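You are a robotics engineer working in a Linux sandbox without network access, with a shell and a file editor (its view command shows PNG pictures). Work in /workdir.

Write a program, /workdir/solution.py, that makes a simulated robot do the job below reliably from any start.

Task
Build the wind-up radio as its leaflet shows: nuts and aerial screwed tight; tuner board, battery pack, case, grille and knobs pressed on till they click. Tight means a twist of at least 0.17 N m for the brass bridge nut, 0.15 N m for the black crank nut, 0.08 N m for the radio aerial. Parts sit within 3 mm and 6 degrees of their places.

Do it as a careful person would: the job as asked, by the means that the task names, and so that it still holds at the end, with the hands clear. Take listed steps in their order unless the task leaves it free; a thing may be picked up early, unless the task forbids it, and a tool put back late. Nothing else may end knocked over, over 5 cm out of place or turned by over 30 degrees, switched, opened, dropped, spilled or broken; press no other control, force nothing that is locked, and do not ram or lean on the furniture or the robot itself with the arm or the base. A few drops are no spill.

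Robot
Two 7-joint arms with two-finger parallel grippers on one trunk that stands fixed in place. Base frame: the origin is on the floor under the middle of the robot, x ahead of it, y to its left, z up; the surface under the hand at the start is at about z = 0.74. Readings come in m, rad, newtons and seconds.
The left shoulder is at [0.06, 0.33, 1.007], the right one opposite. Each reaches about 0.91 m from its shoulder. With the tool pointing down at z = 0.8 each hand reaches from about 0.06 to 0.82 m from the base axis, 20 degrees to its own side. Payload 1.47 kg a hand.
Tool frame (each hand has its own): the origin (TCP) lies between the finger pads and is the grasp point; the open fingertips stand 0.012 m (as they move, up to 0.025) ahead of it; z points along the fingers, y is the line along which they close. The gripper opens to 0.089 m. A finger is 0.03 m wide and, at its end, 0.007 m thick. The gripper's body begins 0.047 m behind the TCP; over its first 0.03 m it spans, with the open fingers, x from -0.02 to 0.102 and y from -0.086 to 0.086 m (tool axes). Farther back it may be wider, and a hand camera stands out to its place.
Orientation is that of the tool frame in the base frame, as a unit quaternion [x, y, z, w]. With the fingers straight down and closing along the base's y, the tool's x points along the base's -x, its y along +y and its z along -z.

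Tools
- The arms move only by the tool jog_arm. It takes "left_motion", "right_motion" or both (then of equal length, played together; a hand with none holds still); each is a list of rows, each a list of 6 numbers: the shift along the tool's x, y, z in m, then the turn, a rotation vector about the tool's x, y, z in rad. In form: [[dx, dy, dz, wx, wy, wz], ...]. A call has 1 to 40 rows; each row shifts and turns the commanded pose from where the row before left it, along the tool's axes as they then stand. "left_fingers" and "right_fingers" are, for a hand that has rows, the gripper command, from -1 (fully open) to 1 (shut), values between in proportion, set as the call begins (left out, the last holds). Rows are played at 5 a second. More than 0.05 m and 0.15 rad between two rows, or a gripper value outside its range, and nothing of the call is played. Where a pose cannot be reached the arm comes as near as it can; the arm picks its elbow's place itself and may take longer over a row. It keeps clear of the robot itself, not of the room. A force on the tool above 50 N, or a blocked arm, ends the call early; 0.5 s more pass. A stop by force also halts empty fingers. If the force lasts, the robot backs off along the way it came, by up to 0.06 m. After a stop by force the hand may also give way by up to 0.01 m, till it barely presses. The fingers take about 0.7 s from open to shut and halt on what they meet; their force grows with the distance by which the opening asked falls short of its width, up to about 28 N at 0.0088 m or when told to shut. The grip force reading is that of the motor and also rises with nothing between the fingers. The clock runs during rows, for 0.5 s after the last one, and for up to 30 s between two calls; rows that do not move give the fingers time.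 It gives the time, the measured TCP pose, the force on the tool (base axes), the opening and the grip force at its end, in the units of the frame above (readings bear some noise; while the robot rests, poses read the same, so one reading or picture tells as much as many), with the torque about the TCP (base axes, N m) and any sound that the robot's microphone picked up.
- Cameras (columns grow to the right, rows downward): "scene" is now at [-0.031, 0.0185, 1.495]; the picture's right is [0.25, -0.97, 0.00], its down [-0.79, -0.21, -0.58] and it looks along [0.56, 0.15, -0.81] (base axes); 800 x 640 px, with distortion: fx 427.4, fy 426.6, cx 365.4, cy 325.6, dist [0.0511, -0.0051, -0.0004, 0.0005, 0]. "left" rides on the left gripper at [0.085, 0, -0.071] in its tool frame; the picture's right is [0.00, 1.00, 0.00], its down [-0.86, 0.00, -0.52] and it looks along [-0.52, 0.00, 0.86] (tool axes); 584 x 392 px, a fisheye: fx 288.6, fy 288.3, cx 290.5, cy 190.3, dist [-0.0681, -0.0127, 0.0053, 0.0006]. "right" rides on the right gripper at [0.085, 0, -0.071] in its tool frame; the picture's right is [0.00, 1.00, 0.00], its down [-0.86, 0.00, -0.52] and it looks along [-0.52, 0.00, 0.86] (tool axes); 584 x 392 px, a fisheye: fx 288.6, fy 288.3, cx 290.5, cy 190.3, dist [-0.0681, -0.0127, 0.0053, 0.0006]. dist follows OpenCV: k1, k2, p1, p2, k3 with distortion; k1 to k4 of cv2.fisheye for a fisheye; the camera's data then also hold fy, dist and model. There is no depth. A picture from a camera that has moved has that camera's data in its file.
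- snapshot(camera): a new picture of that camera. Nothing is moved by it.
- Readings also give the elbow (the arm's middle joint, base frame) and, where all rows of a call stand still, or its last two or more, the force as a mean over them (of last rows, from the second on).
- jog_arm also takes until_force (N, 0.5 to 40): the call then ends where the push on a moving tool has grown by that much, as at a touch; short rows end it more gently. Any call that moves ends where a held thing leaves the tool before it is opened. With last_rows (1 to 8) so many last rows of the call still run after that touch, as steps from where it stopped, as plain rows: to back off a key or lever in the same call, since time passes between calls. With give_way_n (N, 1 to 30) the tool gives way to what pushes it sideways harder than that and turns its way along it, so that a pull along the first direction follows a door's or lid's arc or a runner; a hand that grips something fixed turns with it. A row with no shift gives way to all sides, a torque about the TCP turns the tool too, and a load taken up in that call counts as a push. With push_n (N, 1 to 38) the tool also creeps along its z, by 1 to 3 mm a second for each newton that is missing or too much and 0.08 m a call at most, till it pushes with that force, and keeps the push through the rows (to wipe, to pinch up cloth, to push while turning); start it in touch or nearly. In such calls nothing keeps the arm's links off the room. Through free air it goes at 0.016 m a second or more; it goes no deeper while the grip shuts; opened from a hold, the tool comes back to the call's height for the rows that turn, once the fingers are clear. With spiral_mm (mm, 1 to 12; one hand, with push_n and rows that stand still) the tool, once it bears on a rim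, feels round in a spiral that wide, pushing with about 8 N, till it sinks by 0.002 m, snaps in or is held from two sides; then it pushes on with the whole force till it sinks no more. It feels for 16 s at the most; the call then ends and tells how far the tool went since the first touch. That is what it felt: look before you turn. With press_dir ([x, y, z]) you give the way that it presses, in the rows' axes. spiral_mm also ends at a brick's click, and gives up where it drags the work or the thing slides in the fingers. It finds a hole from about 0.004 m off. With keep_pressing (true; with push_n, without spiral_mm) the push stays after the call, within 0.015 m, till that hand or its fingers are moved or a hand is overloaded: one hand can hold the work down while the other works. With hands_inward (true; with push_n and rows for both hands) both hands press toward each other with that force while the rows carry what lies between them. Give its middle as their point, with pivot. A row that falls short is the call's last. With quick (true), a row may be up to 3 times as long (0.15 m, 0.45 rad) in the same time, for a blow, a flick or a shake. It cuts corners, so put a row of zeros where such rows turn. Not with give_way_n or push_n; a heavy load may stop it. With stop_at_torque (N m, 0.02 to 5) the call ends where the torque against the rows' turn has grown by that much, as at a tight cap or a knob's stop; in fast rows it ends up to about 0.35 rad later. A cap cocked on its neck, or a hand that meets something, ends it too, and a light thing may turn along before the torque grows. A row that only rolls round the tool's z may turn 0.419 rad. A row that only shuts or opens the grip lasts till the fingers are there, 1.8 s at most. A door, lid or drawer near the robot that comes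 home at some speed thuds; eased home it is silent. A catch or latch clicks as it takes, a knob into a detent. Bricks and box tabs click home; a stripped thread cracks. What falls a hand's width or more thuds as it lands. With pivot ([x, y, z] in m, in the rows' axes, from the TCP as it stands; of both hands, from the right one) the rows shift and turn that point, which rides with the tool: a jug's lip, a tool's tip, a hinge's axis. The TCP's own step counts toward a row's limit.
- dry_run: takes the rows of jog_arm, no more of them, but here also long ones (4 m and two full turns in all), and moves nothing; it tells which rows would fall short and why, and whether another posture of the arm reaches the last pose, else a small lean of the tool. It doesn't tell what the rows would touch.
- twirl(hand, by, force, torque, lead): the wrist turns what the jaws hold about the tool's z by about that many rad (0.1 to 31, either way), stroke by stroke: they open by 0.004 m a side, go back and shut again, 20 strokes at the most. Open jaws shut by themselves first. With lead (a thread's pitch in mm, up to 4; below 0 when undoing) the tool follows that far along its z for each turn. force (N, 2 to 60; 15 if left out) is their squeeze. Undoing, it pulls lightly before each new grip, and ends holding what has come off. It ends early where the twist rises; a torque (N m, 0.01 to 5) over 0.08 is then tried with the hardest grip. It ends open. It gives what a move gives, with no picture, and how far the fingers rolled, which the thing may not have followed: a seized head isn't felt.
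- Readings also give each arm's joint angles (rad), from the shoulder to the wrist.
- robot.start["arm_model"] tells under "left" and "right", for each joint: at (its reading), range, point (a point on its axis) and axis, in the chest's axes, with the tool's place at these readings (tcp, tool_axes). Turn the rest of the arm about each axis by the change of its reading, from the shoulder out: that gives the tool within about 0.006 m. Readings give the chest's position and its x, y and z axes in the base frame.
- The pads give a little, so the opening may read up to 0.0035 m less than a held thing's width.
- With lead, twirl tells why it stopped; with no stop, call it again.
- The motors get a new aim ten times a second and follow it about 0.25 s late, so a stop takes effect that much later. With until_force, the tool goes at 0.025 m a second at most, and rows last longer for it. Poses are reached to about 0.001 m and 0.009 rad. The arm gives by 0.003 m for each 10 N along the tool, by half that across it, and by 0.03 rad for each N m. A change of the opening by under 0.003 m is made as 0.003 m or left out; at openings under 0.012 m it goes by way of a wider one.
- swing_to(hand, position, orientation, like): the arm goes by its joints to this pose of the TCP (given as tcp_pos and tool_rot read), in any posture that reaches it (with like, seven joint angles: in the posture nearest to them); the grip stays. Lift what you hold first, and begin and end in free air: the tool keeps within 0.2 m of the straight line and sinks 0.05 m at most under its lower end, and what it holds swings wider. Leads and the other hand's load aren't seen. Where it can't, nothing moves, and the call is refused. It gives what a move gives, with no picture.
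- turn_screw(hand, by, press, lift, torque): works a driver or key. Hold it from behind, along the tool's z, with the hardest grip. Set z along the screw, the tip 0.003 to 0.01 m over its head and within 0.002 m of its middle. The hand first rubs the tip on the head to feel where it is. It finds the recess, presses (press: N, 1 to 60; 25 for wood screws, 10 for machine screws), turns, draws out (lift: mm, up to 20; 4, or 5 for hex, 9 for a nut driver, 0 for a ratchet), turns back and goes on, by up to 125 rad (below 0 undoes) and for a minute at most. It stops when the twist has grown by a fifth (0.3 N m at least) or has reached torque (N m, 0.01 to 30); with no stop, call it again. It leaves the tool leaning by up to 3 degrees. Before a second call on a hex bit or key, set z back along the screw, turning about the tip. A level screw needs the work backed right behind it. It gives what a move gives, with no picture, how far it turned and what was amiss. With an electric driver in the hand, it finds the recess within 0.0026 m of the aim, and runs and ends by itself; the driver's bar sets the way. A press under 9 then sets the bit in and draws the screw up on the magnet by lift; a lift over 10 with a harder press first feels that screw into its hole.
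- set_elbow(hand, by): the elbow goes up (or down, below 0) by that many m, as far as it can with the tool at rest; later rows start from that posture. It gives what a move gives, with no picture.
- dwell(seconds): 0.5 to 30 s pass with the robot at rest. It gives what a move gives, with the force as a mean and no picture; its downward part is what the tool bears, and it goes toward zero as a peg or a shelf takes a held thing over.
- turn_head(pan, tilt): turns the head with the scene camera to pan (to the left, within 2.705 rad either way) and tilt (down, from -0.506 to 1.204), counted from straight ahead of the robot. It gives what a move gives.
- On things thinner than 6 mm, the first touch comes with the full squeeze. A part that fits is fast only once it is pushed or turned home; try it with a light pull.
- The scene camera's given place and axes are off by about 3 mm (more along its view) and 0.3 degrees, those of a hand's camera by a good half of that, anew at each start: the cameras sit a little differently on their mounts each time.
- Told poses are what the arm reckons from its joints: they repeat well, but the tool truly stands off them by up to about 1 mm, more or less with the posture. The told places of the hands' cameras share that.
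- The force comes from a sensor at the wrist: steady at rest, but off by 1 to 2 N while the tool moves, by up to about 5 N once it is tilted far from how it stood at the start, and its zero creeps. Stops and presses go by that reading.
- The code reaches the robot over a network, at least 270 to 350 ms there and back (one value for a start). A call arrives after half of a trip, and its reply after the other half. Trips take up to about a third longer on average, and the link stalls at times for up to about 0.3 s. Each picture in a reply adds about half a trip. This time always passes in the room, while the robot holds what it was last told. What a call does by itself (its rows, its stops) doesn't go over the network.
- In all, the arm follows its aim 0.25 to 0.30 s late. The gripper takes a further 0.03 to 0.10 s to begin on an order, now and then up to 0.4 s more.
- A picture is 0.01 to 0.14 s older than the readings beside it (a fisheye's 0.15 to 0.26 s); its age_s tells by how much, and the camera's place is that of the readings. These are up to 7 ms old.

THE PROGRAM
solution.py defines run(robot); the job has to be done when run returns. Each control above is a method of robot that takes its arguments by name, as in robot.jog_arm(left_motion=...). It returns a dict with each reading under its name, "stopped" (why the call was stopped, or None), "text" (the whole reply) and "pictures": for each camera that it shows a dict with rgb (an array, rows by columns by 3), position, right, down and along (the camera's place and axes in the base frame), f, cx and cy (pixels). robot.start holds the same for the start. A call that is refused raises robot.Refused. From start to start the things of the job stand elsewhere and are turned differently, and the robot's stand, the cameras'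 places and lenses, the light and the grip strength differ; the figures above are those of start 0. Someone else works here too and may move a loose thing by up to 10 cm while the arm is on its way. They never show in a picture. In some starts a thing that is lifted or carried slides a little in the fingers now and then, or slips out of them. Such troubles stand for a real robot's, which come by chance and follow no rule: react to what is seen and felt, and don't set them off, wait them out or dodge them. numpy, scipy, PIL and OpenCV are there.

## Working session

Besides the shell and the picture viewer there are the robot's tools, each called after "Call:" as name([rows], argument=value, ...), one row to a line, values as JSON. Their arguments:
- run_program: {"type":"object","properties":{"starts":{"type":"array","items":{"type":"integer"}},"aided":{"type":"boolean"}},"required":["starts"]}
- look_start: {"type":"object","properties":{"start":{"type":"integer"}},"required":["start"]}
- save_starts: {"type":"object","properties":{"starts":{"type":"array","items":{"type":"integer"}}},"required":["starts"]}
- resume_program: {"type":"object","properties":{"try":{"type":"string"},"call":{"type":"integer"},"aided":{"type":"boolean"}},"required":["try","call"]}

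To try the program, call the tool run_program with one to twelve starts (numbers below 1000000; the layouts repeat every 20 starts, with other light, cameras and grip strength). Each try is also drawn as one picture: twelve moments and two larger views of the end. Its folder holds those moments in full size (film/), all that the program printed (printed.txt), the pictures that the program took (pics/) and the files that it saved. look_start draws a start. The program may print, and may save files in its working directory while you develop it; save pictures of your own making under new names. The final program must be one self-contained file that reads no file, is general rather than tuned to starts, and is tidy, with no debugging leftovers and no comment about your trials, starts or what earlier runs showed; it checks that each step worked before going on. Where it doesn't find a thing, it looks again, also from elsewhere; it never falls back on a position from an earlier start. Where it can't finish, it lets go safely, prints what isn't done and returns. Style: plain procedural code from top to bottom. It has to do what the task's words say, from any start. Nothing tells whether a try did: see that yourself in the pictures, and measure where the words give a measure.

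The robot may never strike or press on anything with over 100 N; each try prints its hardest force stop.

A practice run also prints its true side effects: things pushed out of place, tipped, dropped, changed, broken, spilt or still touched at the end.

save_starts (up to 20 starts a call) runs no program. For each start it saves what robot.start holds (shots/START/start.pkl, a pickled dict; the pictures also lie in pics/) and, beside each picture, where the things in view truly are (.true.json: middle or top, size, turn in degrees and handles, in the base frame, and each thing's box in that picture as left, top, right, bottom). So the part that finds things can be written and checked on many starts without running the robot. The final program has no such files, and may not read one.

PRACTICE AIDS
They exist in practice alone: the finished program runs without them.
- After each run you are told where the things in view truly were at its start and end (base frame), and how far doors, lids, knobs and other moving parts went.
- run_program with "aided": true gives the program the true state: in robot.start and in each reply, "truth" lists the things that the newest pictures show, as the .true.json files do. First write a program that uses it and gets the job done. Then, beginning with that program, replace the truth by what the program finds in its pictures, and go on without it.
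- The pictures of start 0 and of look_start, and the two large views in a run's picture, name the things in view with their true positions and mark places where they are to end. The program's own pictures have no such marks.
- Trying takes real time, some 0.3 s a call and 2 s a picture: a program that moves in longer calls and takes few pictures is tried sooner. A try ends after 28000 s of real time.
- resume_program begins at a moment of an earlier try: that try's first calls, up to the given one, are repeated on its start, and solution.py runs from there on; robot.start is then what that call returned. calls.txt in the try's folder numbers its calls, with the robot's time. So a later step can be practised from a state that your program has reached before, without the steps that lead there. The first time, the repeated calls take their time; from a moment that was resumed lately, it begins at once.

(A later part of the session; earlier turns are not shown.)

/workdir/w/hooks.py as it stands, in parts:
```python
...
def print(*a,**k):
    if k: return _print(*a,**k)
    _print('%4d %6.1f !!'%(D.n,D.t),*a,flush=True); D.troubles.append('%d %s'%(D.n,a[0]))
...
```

View /workdir/runs/043_start405/film.png

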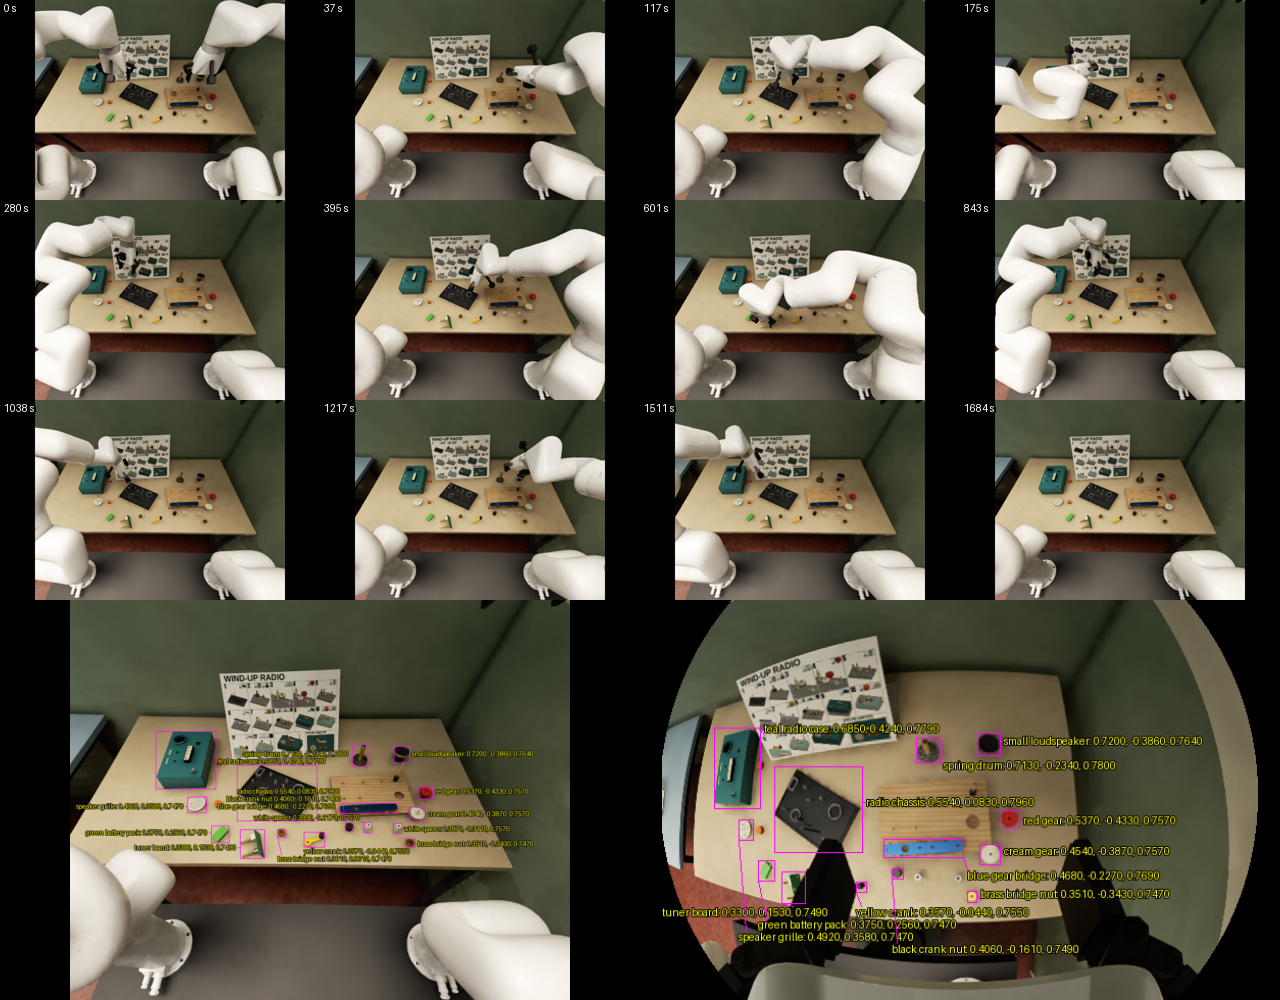

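```bash
cd /workdir/w; mv ../inside_043.png . ; python3 - <<'E'
import glob
from PIL import Image,ImageDraw
fs=sorted([f for f in glob.glob('/workdir/runs/043_start405/pics/*') if f.endswith(('.png','.jpg'))],key=lambda f:int(f.split('/')[-1].split('_')[0]))
print(len(fs),[f.split('/')[-1].split('_')[0] for f in fs[:50]])
sel=[fs[i] for i in (12,13,14,15,17,19,21,23,26,30,36,-1)]
W=Image.new('RGB',(584*3,392*4))
for i,f in enumerate(sel):
    im=Image.open(f).convert('RGB').resize((584,392)); ImageDraw.Draw(im).text((3,3),f.split('/')[-1],fill=(255,255,0)); W.paste(im,(i%3*584,i//3*392))
W.point(lambda v:int(255*(v/255)**.75)).save('a.png')
E
```

```text
162 ['000', '000', '000', '005', '009', '013', '018', '027', '031', '035', '038', '046', '060', '067', '074', '079', '083', '086', '091', '094', '098', '103', '109', '114', '117', '121', '127', '133', '140', '149', '156', '163', '171', '178', '184', '191', '197', '204', '210', '217', '223', '228', '231', '234', '241', '247', '254', '268', '275', '281']
```

View /workdir/w/a.png

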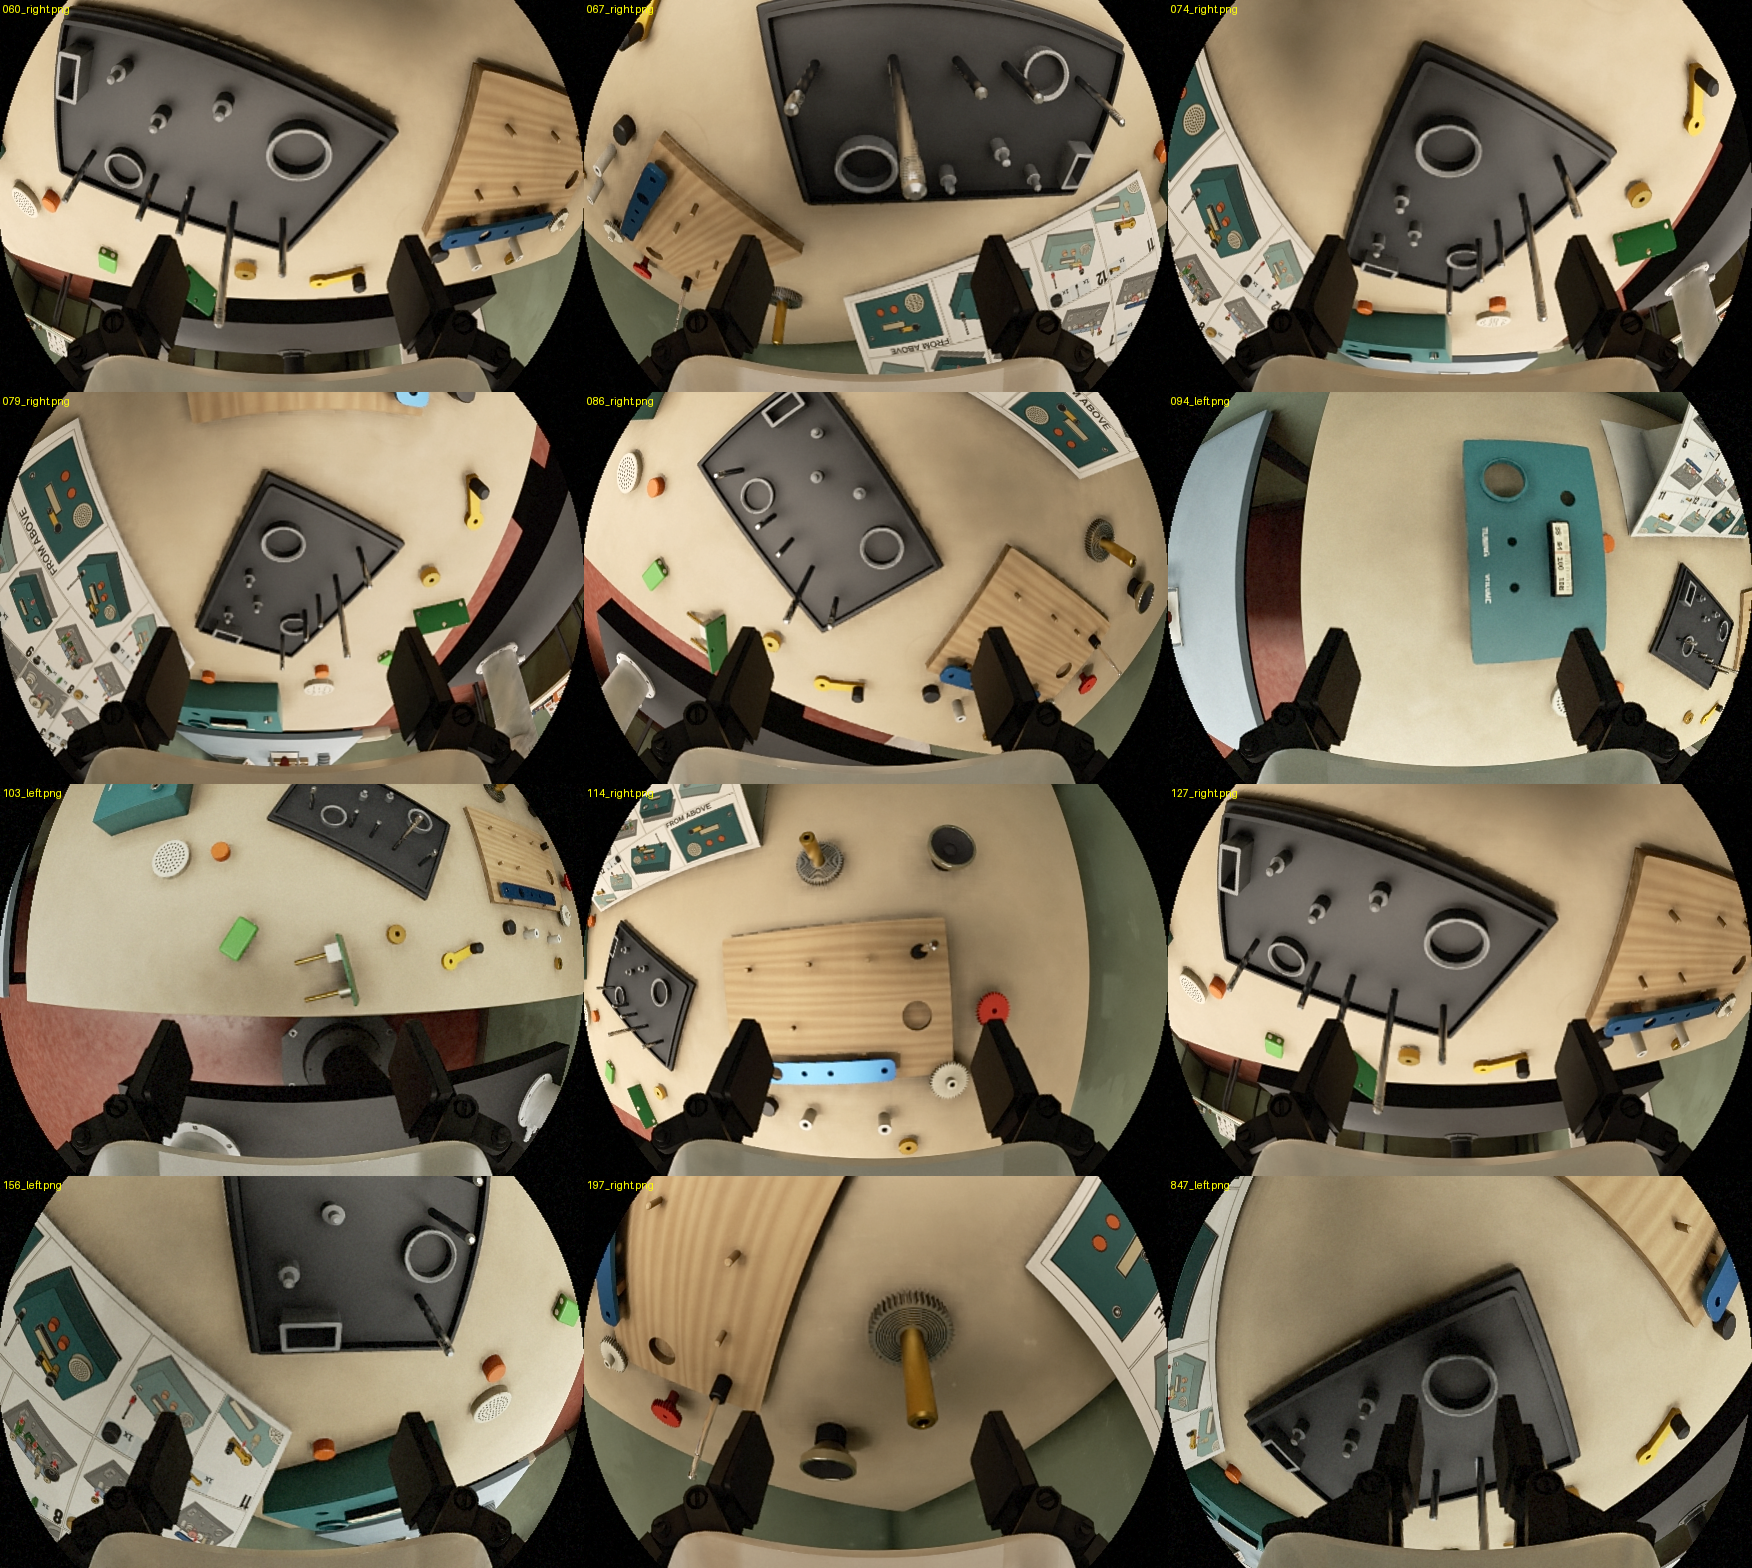

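View /workdir/w/inside_043.png

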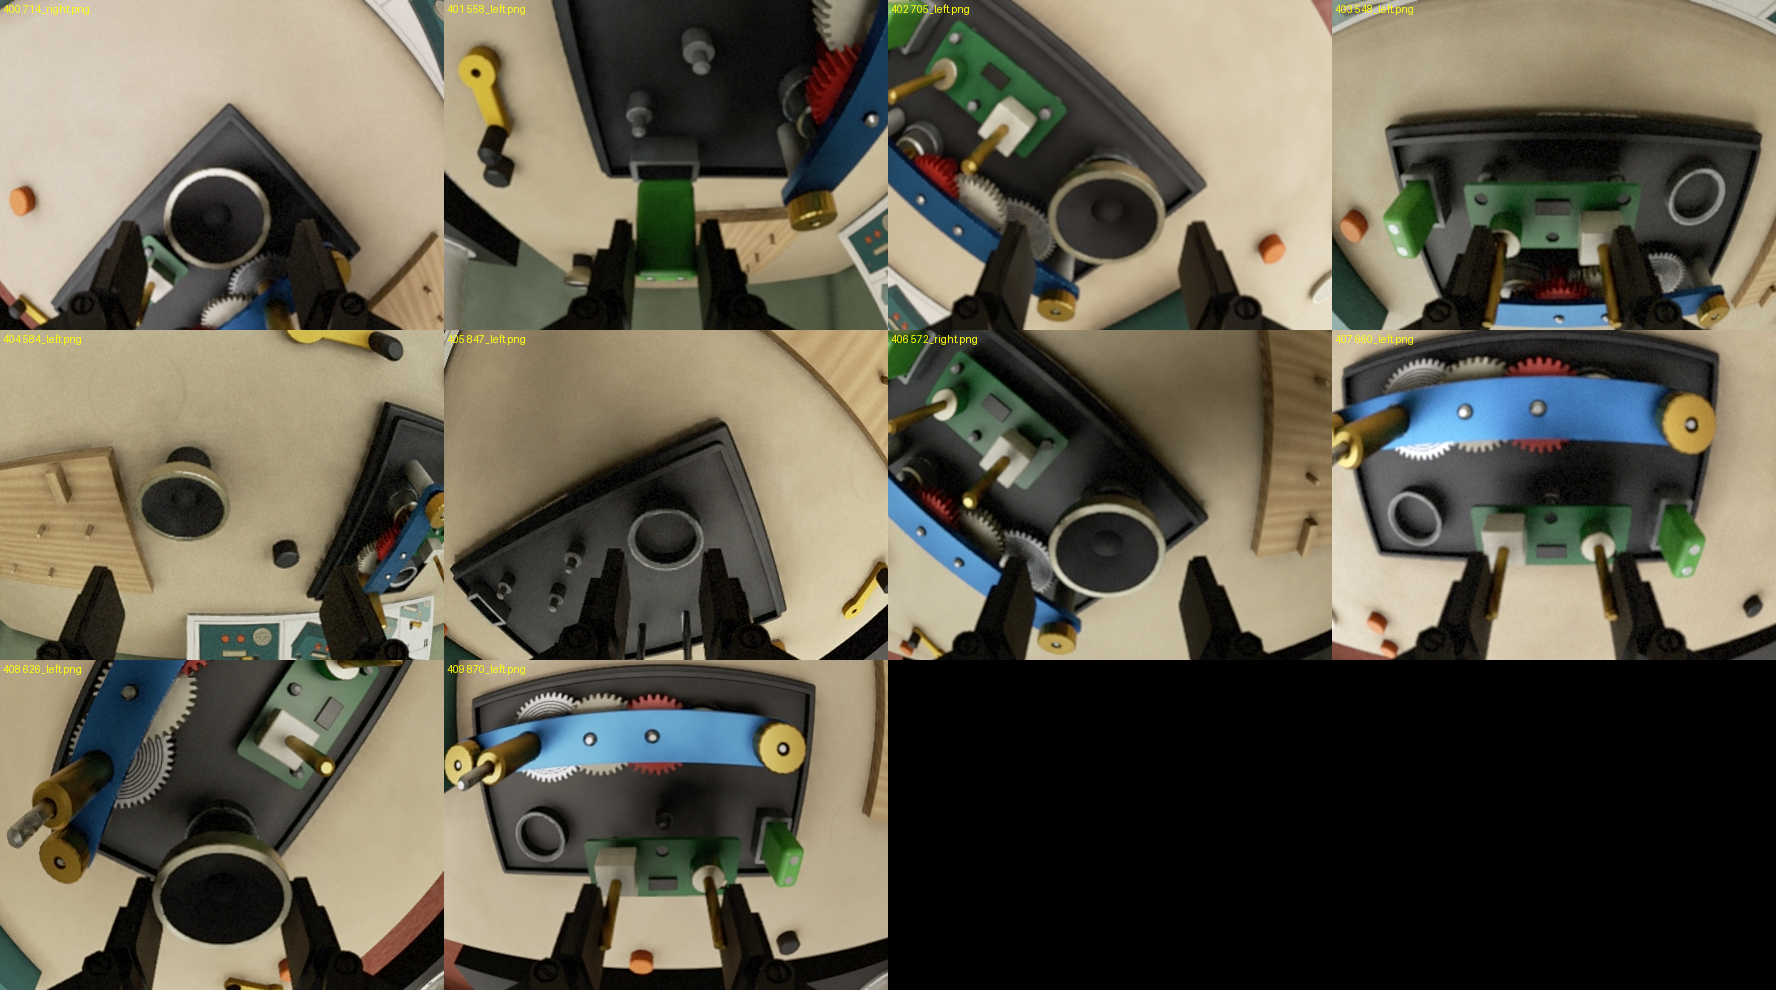

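```bash
cd /workdir/w; python3 - <<'E'
import glob,cv2
from PIL import Image,ImageDraw
def pics(s): return sorted([f for f in glob.glob(f'/workdir/runs/043_start{s}/pics/*') if f.endswith(('.png','.jpg'))],key=lambda f:int(f.split('/')[-1].split('_')[0]))
num=lambda f:int(f.split('/')[-1].split('_')[0])
def sheet(sel,name,cols=5,w=380):
    h=w*392//584; W=Image.new('RGB',(w*cols,h*-(-len(sel)//cols)))
    for i,f in enumerate(sel):
        im=Image.open(f).convert('RGB').resize((w,h)); ImageDraw.Draw(im).text((3,3),f.split('/')[-3][-3:]+' '+f.split('/')[-1],fill=(255,255,0)); W.paste(im,(i%cols*w,i//cols*h))
    W.point(lambda v:int(255*(v/255)**.75)).save(name)
a=[f for f in pics(401) if 640<num(f)<790]; b=[f for f in pics(404) if 584<num(f)<720]
print(len(a),len(b)); sheet(a[-20:],'a.png'); sheet(b[:25],'b.png')
E
```

```text
19 19
```

View /workdir/w/a.png

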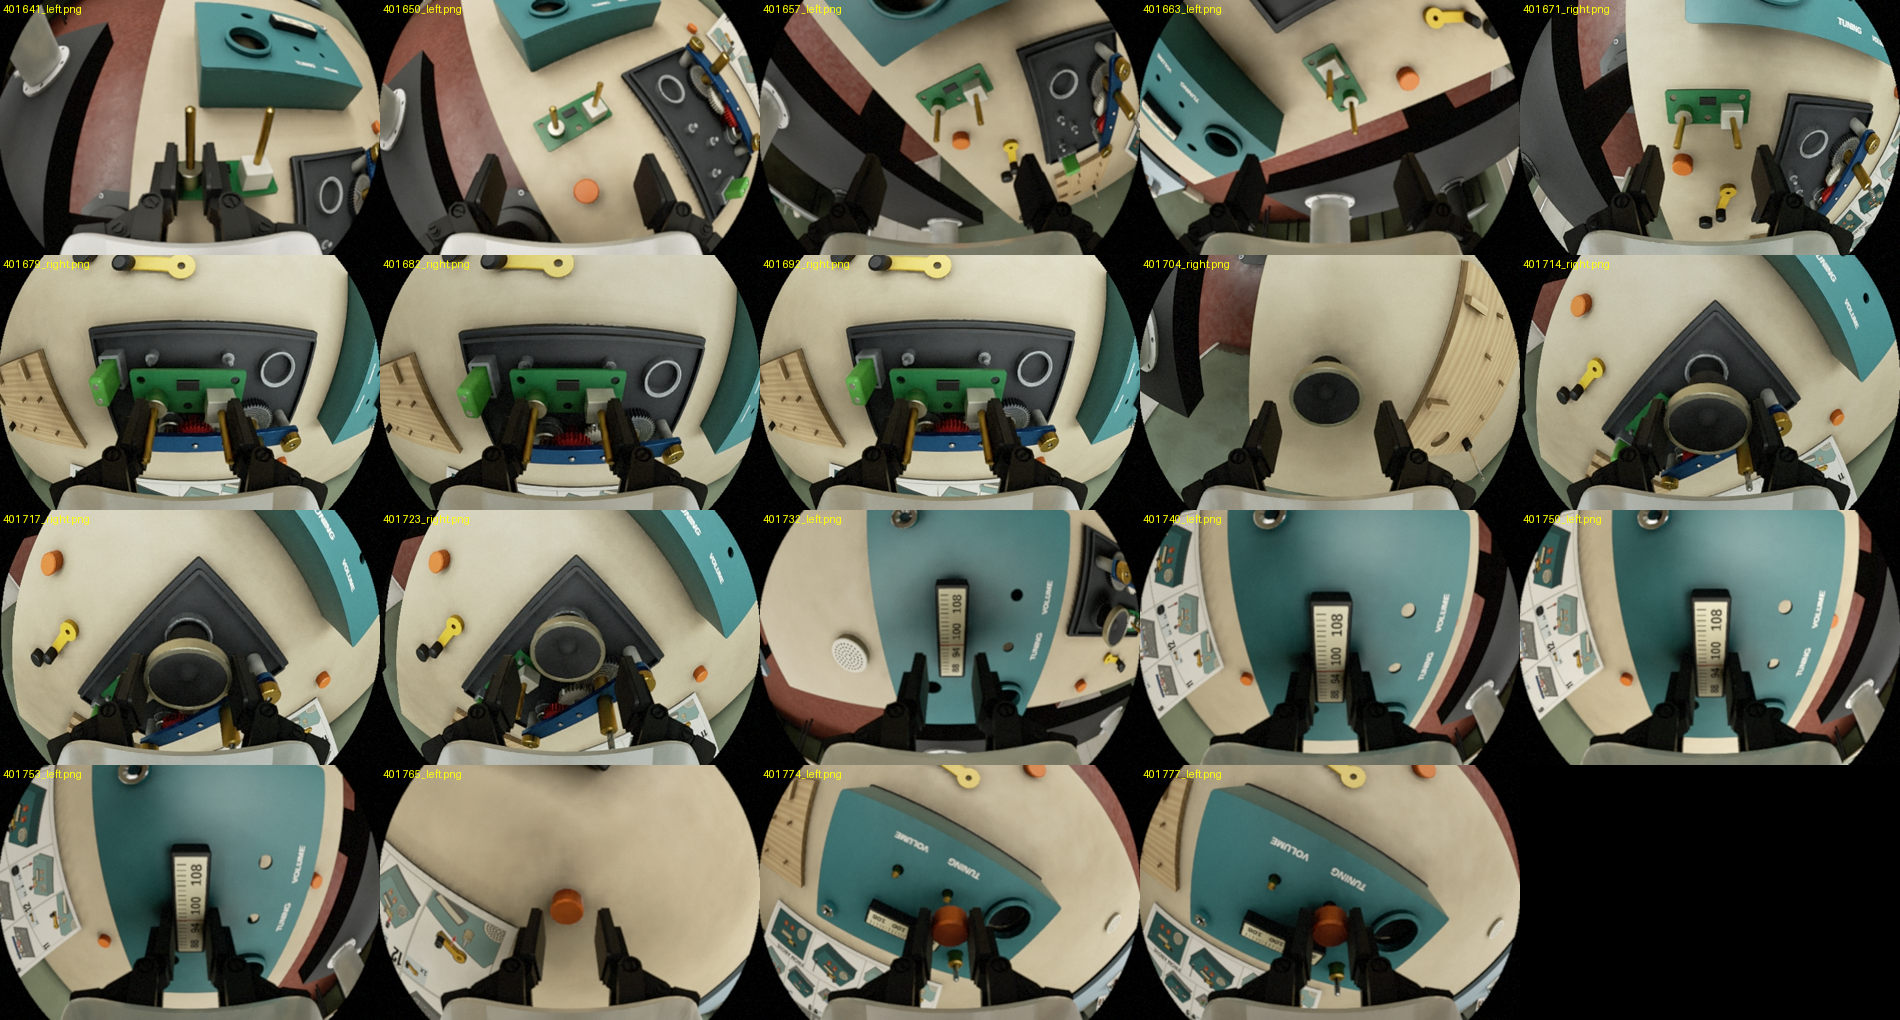

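View /workdir/w/b.png

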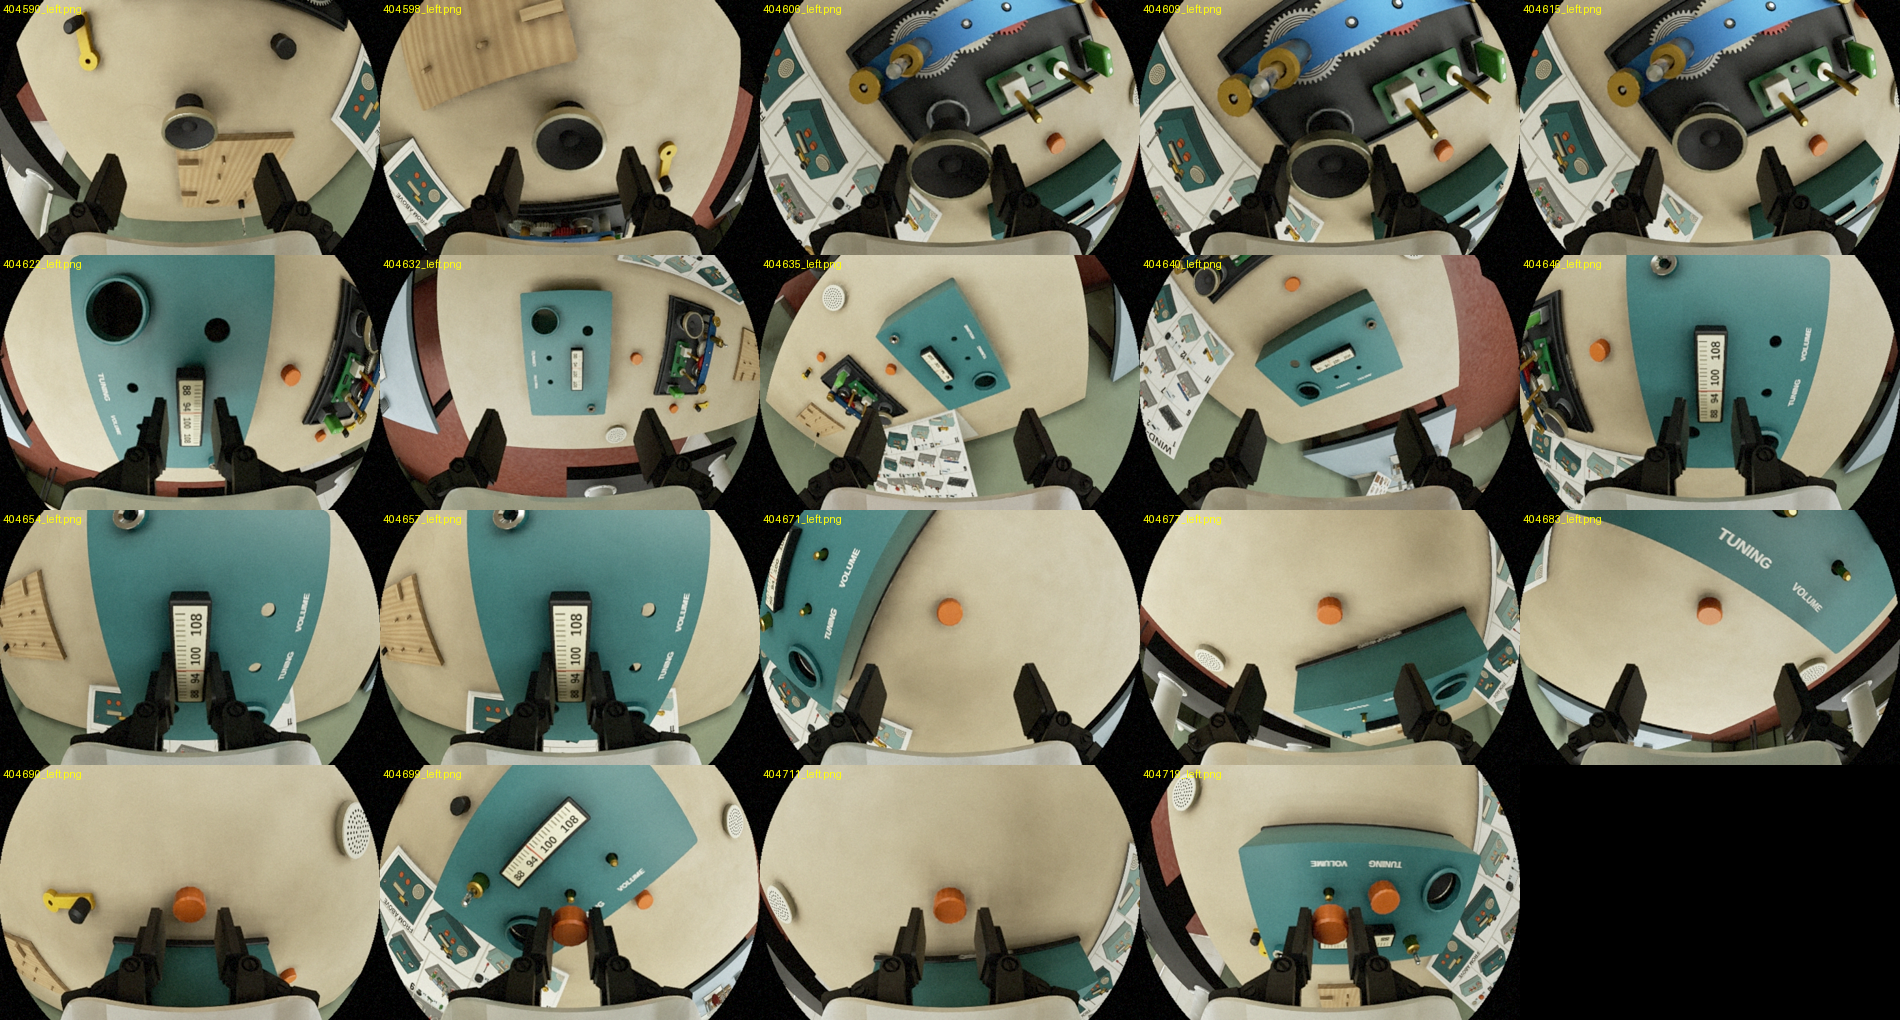

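```bash
cd /workdir; cmp solution.py runs/043_start409/solution.py && echo "same file as run"; python3 - <<'E'
import numpy as np
# chassis x,y,yaw | crank yaw, case yaw | case, grille, black nut, aerial, knob, knob
R={400:((461,220,180),(178,-180),[(461,220),(529,255),(511,185),(363,175),(464,251),(418,251)]),
401:((517,48,-90),(-93,-91),[(517,48),(483,116),(552,98),(561,-50),(486,51),(486,5)]),
402:((518,200,-90),(-93,-90),[(518,200),(483,268),(553,250),(563,102),(487,203),(487,157)]),
403:((651,162,88),(86,88),[(651,162),(683,93),(614,114),(610,262),(682,158),(683,204)]),
404:((629,168,177),(176,178),[(629,168),(698,200),(677,131),(529,127),(633,199),(587,201)]),
406:((511,57,38),(37,38),[(511,57),(479,-13),(450,53),(560,153),(528,31),(564,59)]),
407:((487,265,-96),(-97,-96),[(487,265),(459,336),(527,311),(522,163),(457,271),(452,225)]),
408:((569,200,-90),(-91,-90),[(569,200),(534,268),(604,251),(615,103),(538,203),(538,157)]),
409:((445,121,-91),(-92,-90),[(445,121),(411,189),(481,171),(489,23),(414,124),(414,78)])}
want=np.array([(0,0),(-68,-35),(-50,35),(98,45),(-3,-31),(43,-31)])
for s,((x,y,a),ys,ps) in R.items():
    c,n=np.cos(np.radians(a)),np.sin(np.radians(a)); p=(np.array(ps)-(x,y))@np.array([[c,-n],[n,c]])
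    print(s,'worst mm %.1f'%np.linalg.norm(p-want,axis=1).max(),'worst deg',max(abs((v-a+180)%360-180) for v in ys))
E
```

```text
same file as run
400 worst mm 0.0 worst deg 2
401 worst mm 1.0 worst deg 3
402 worst mm 0.0 worst deg 3
403 worst mm 0.8 worst deg 2
404 worst mm 1.2 worst deg 1
406 worst mm 0.8 worst deg 1
407 worst mm 0.6 worst deg 1
408 worst mm 1.4 worst deg 1
409 worst mm 1.1 worst deg 1
```

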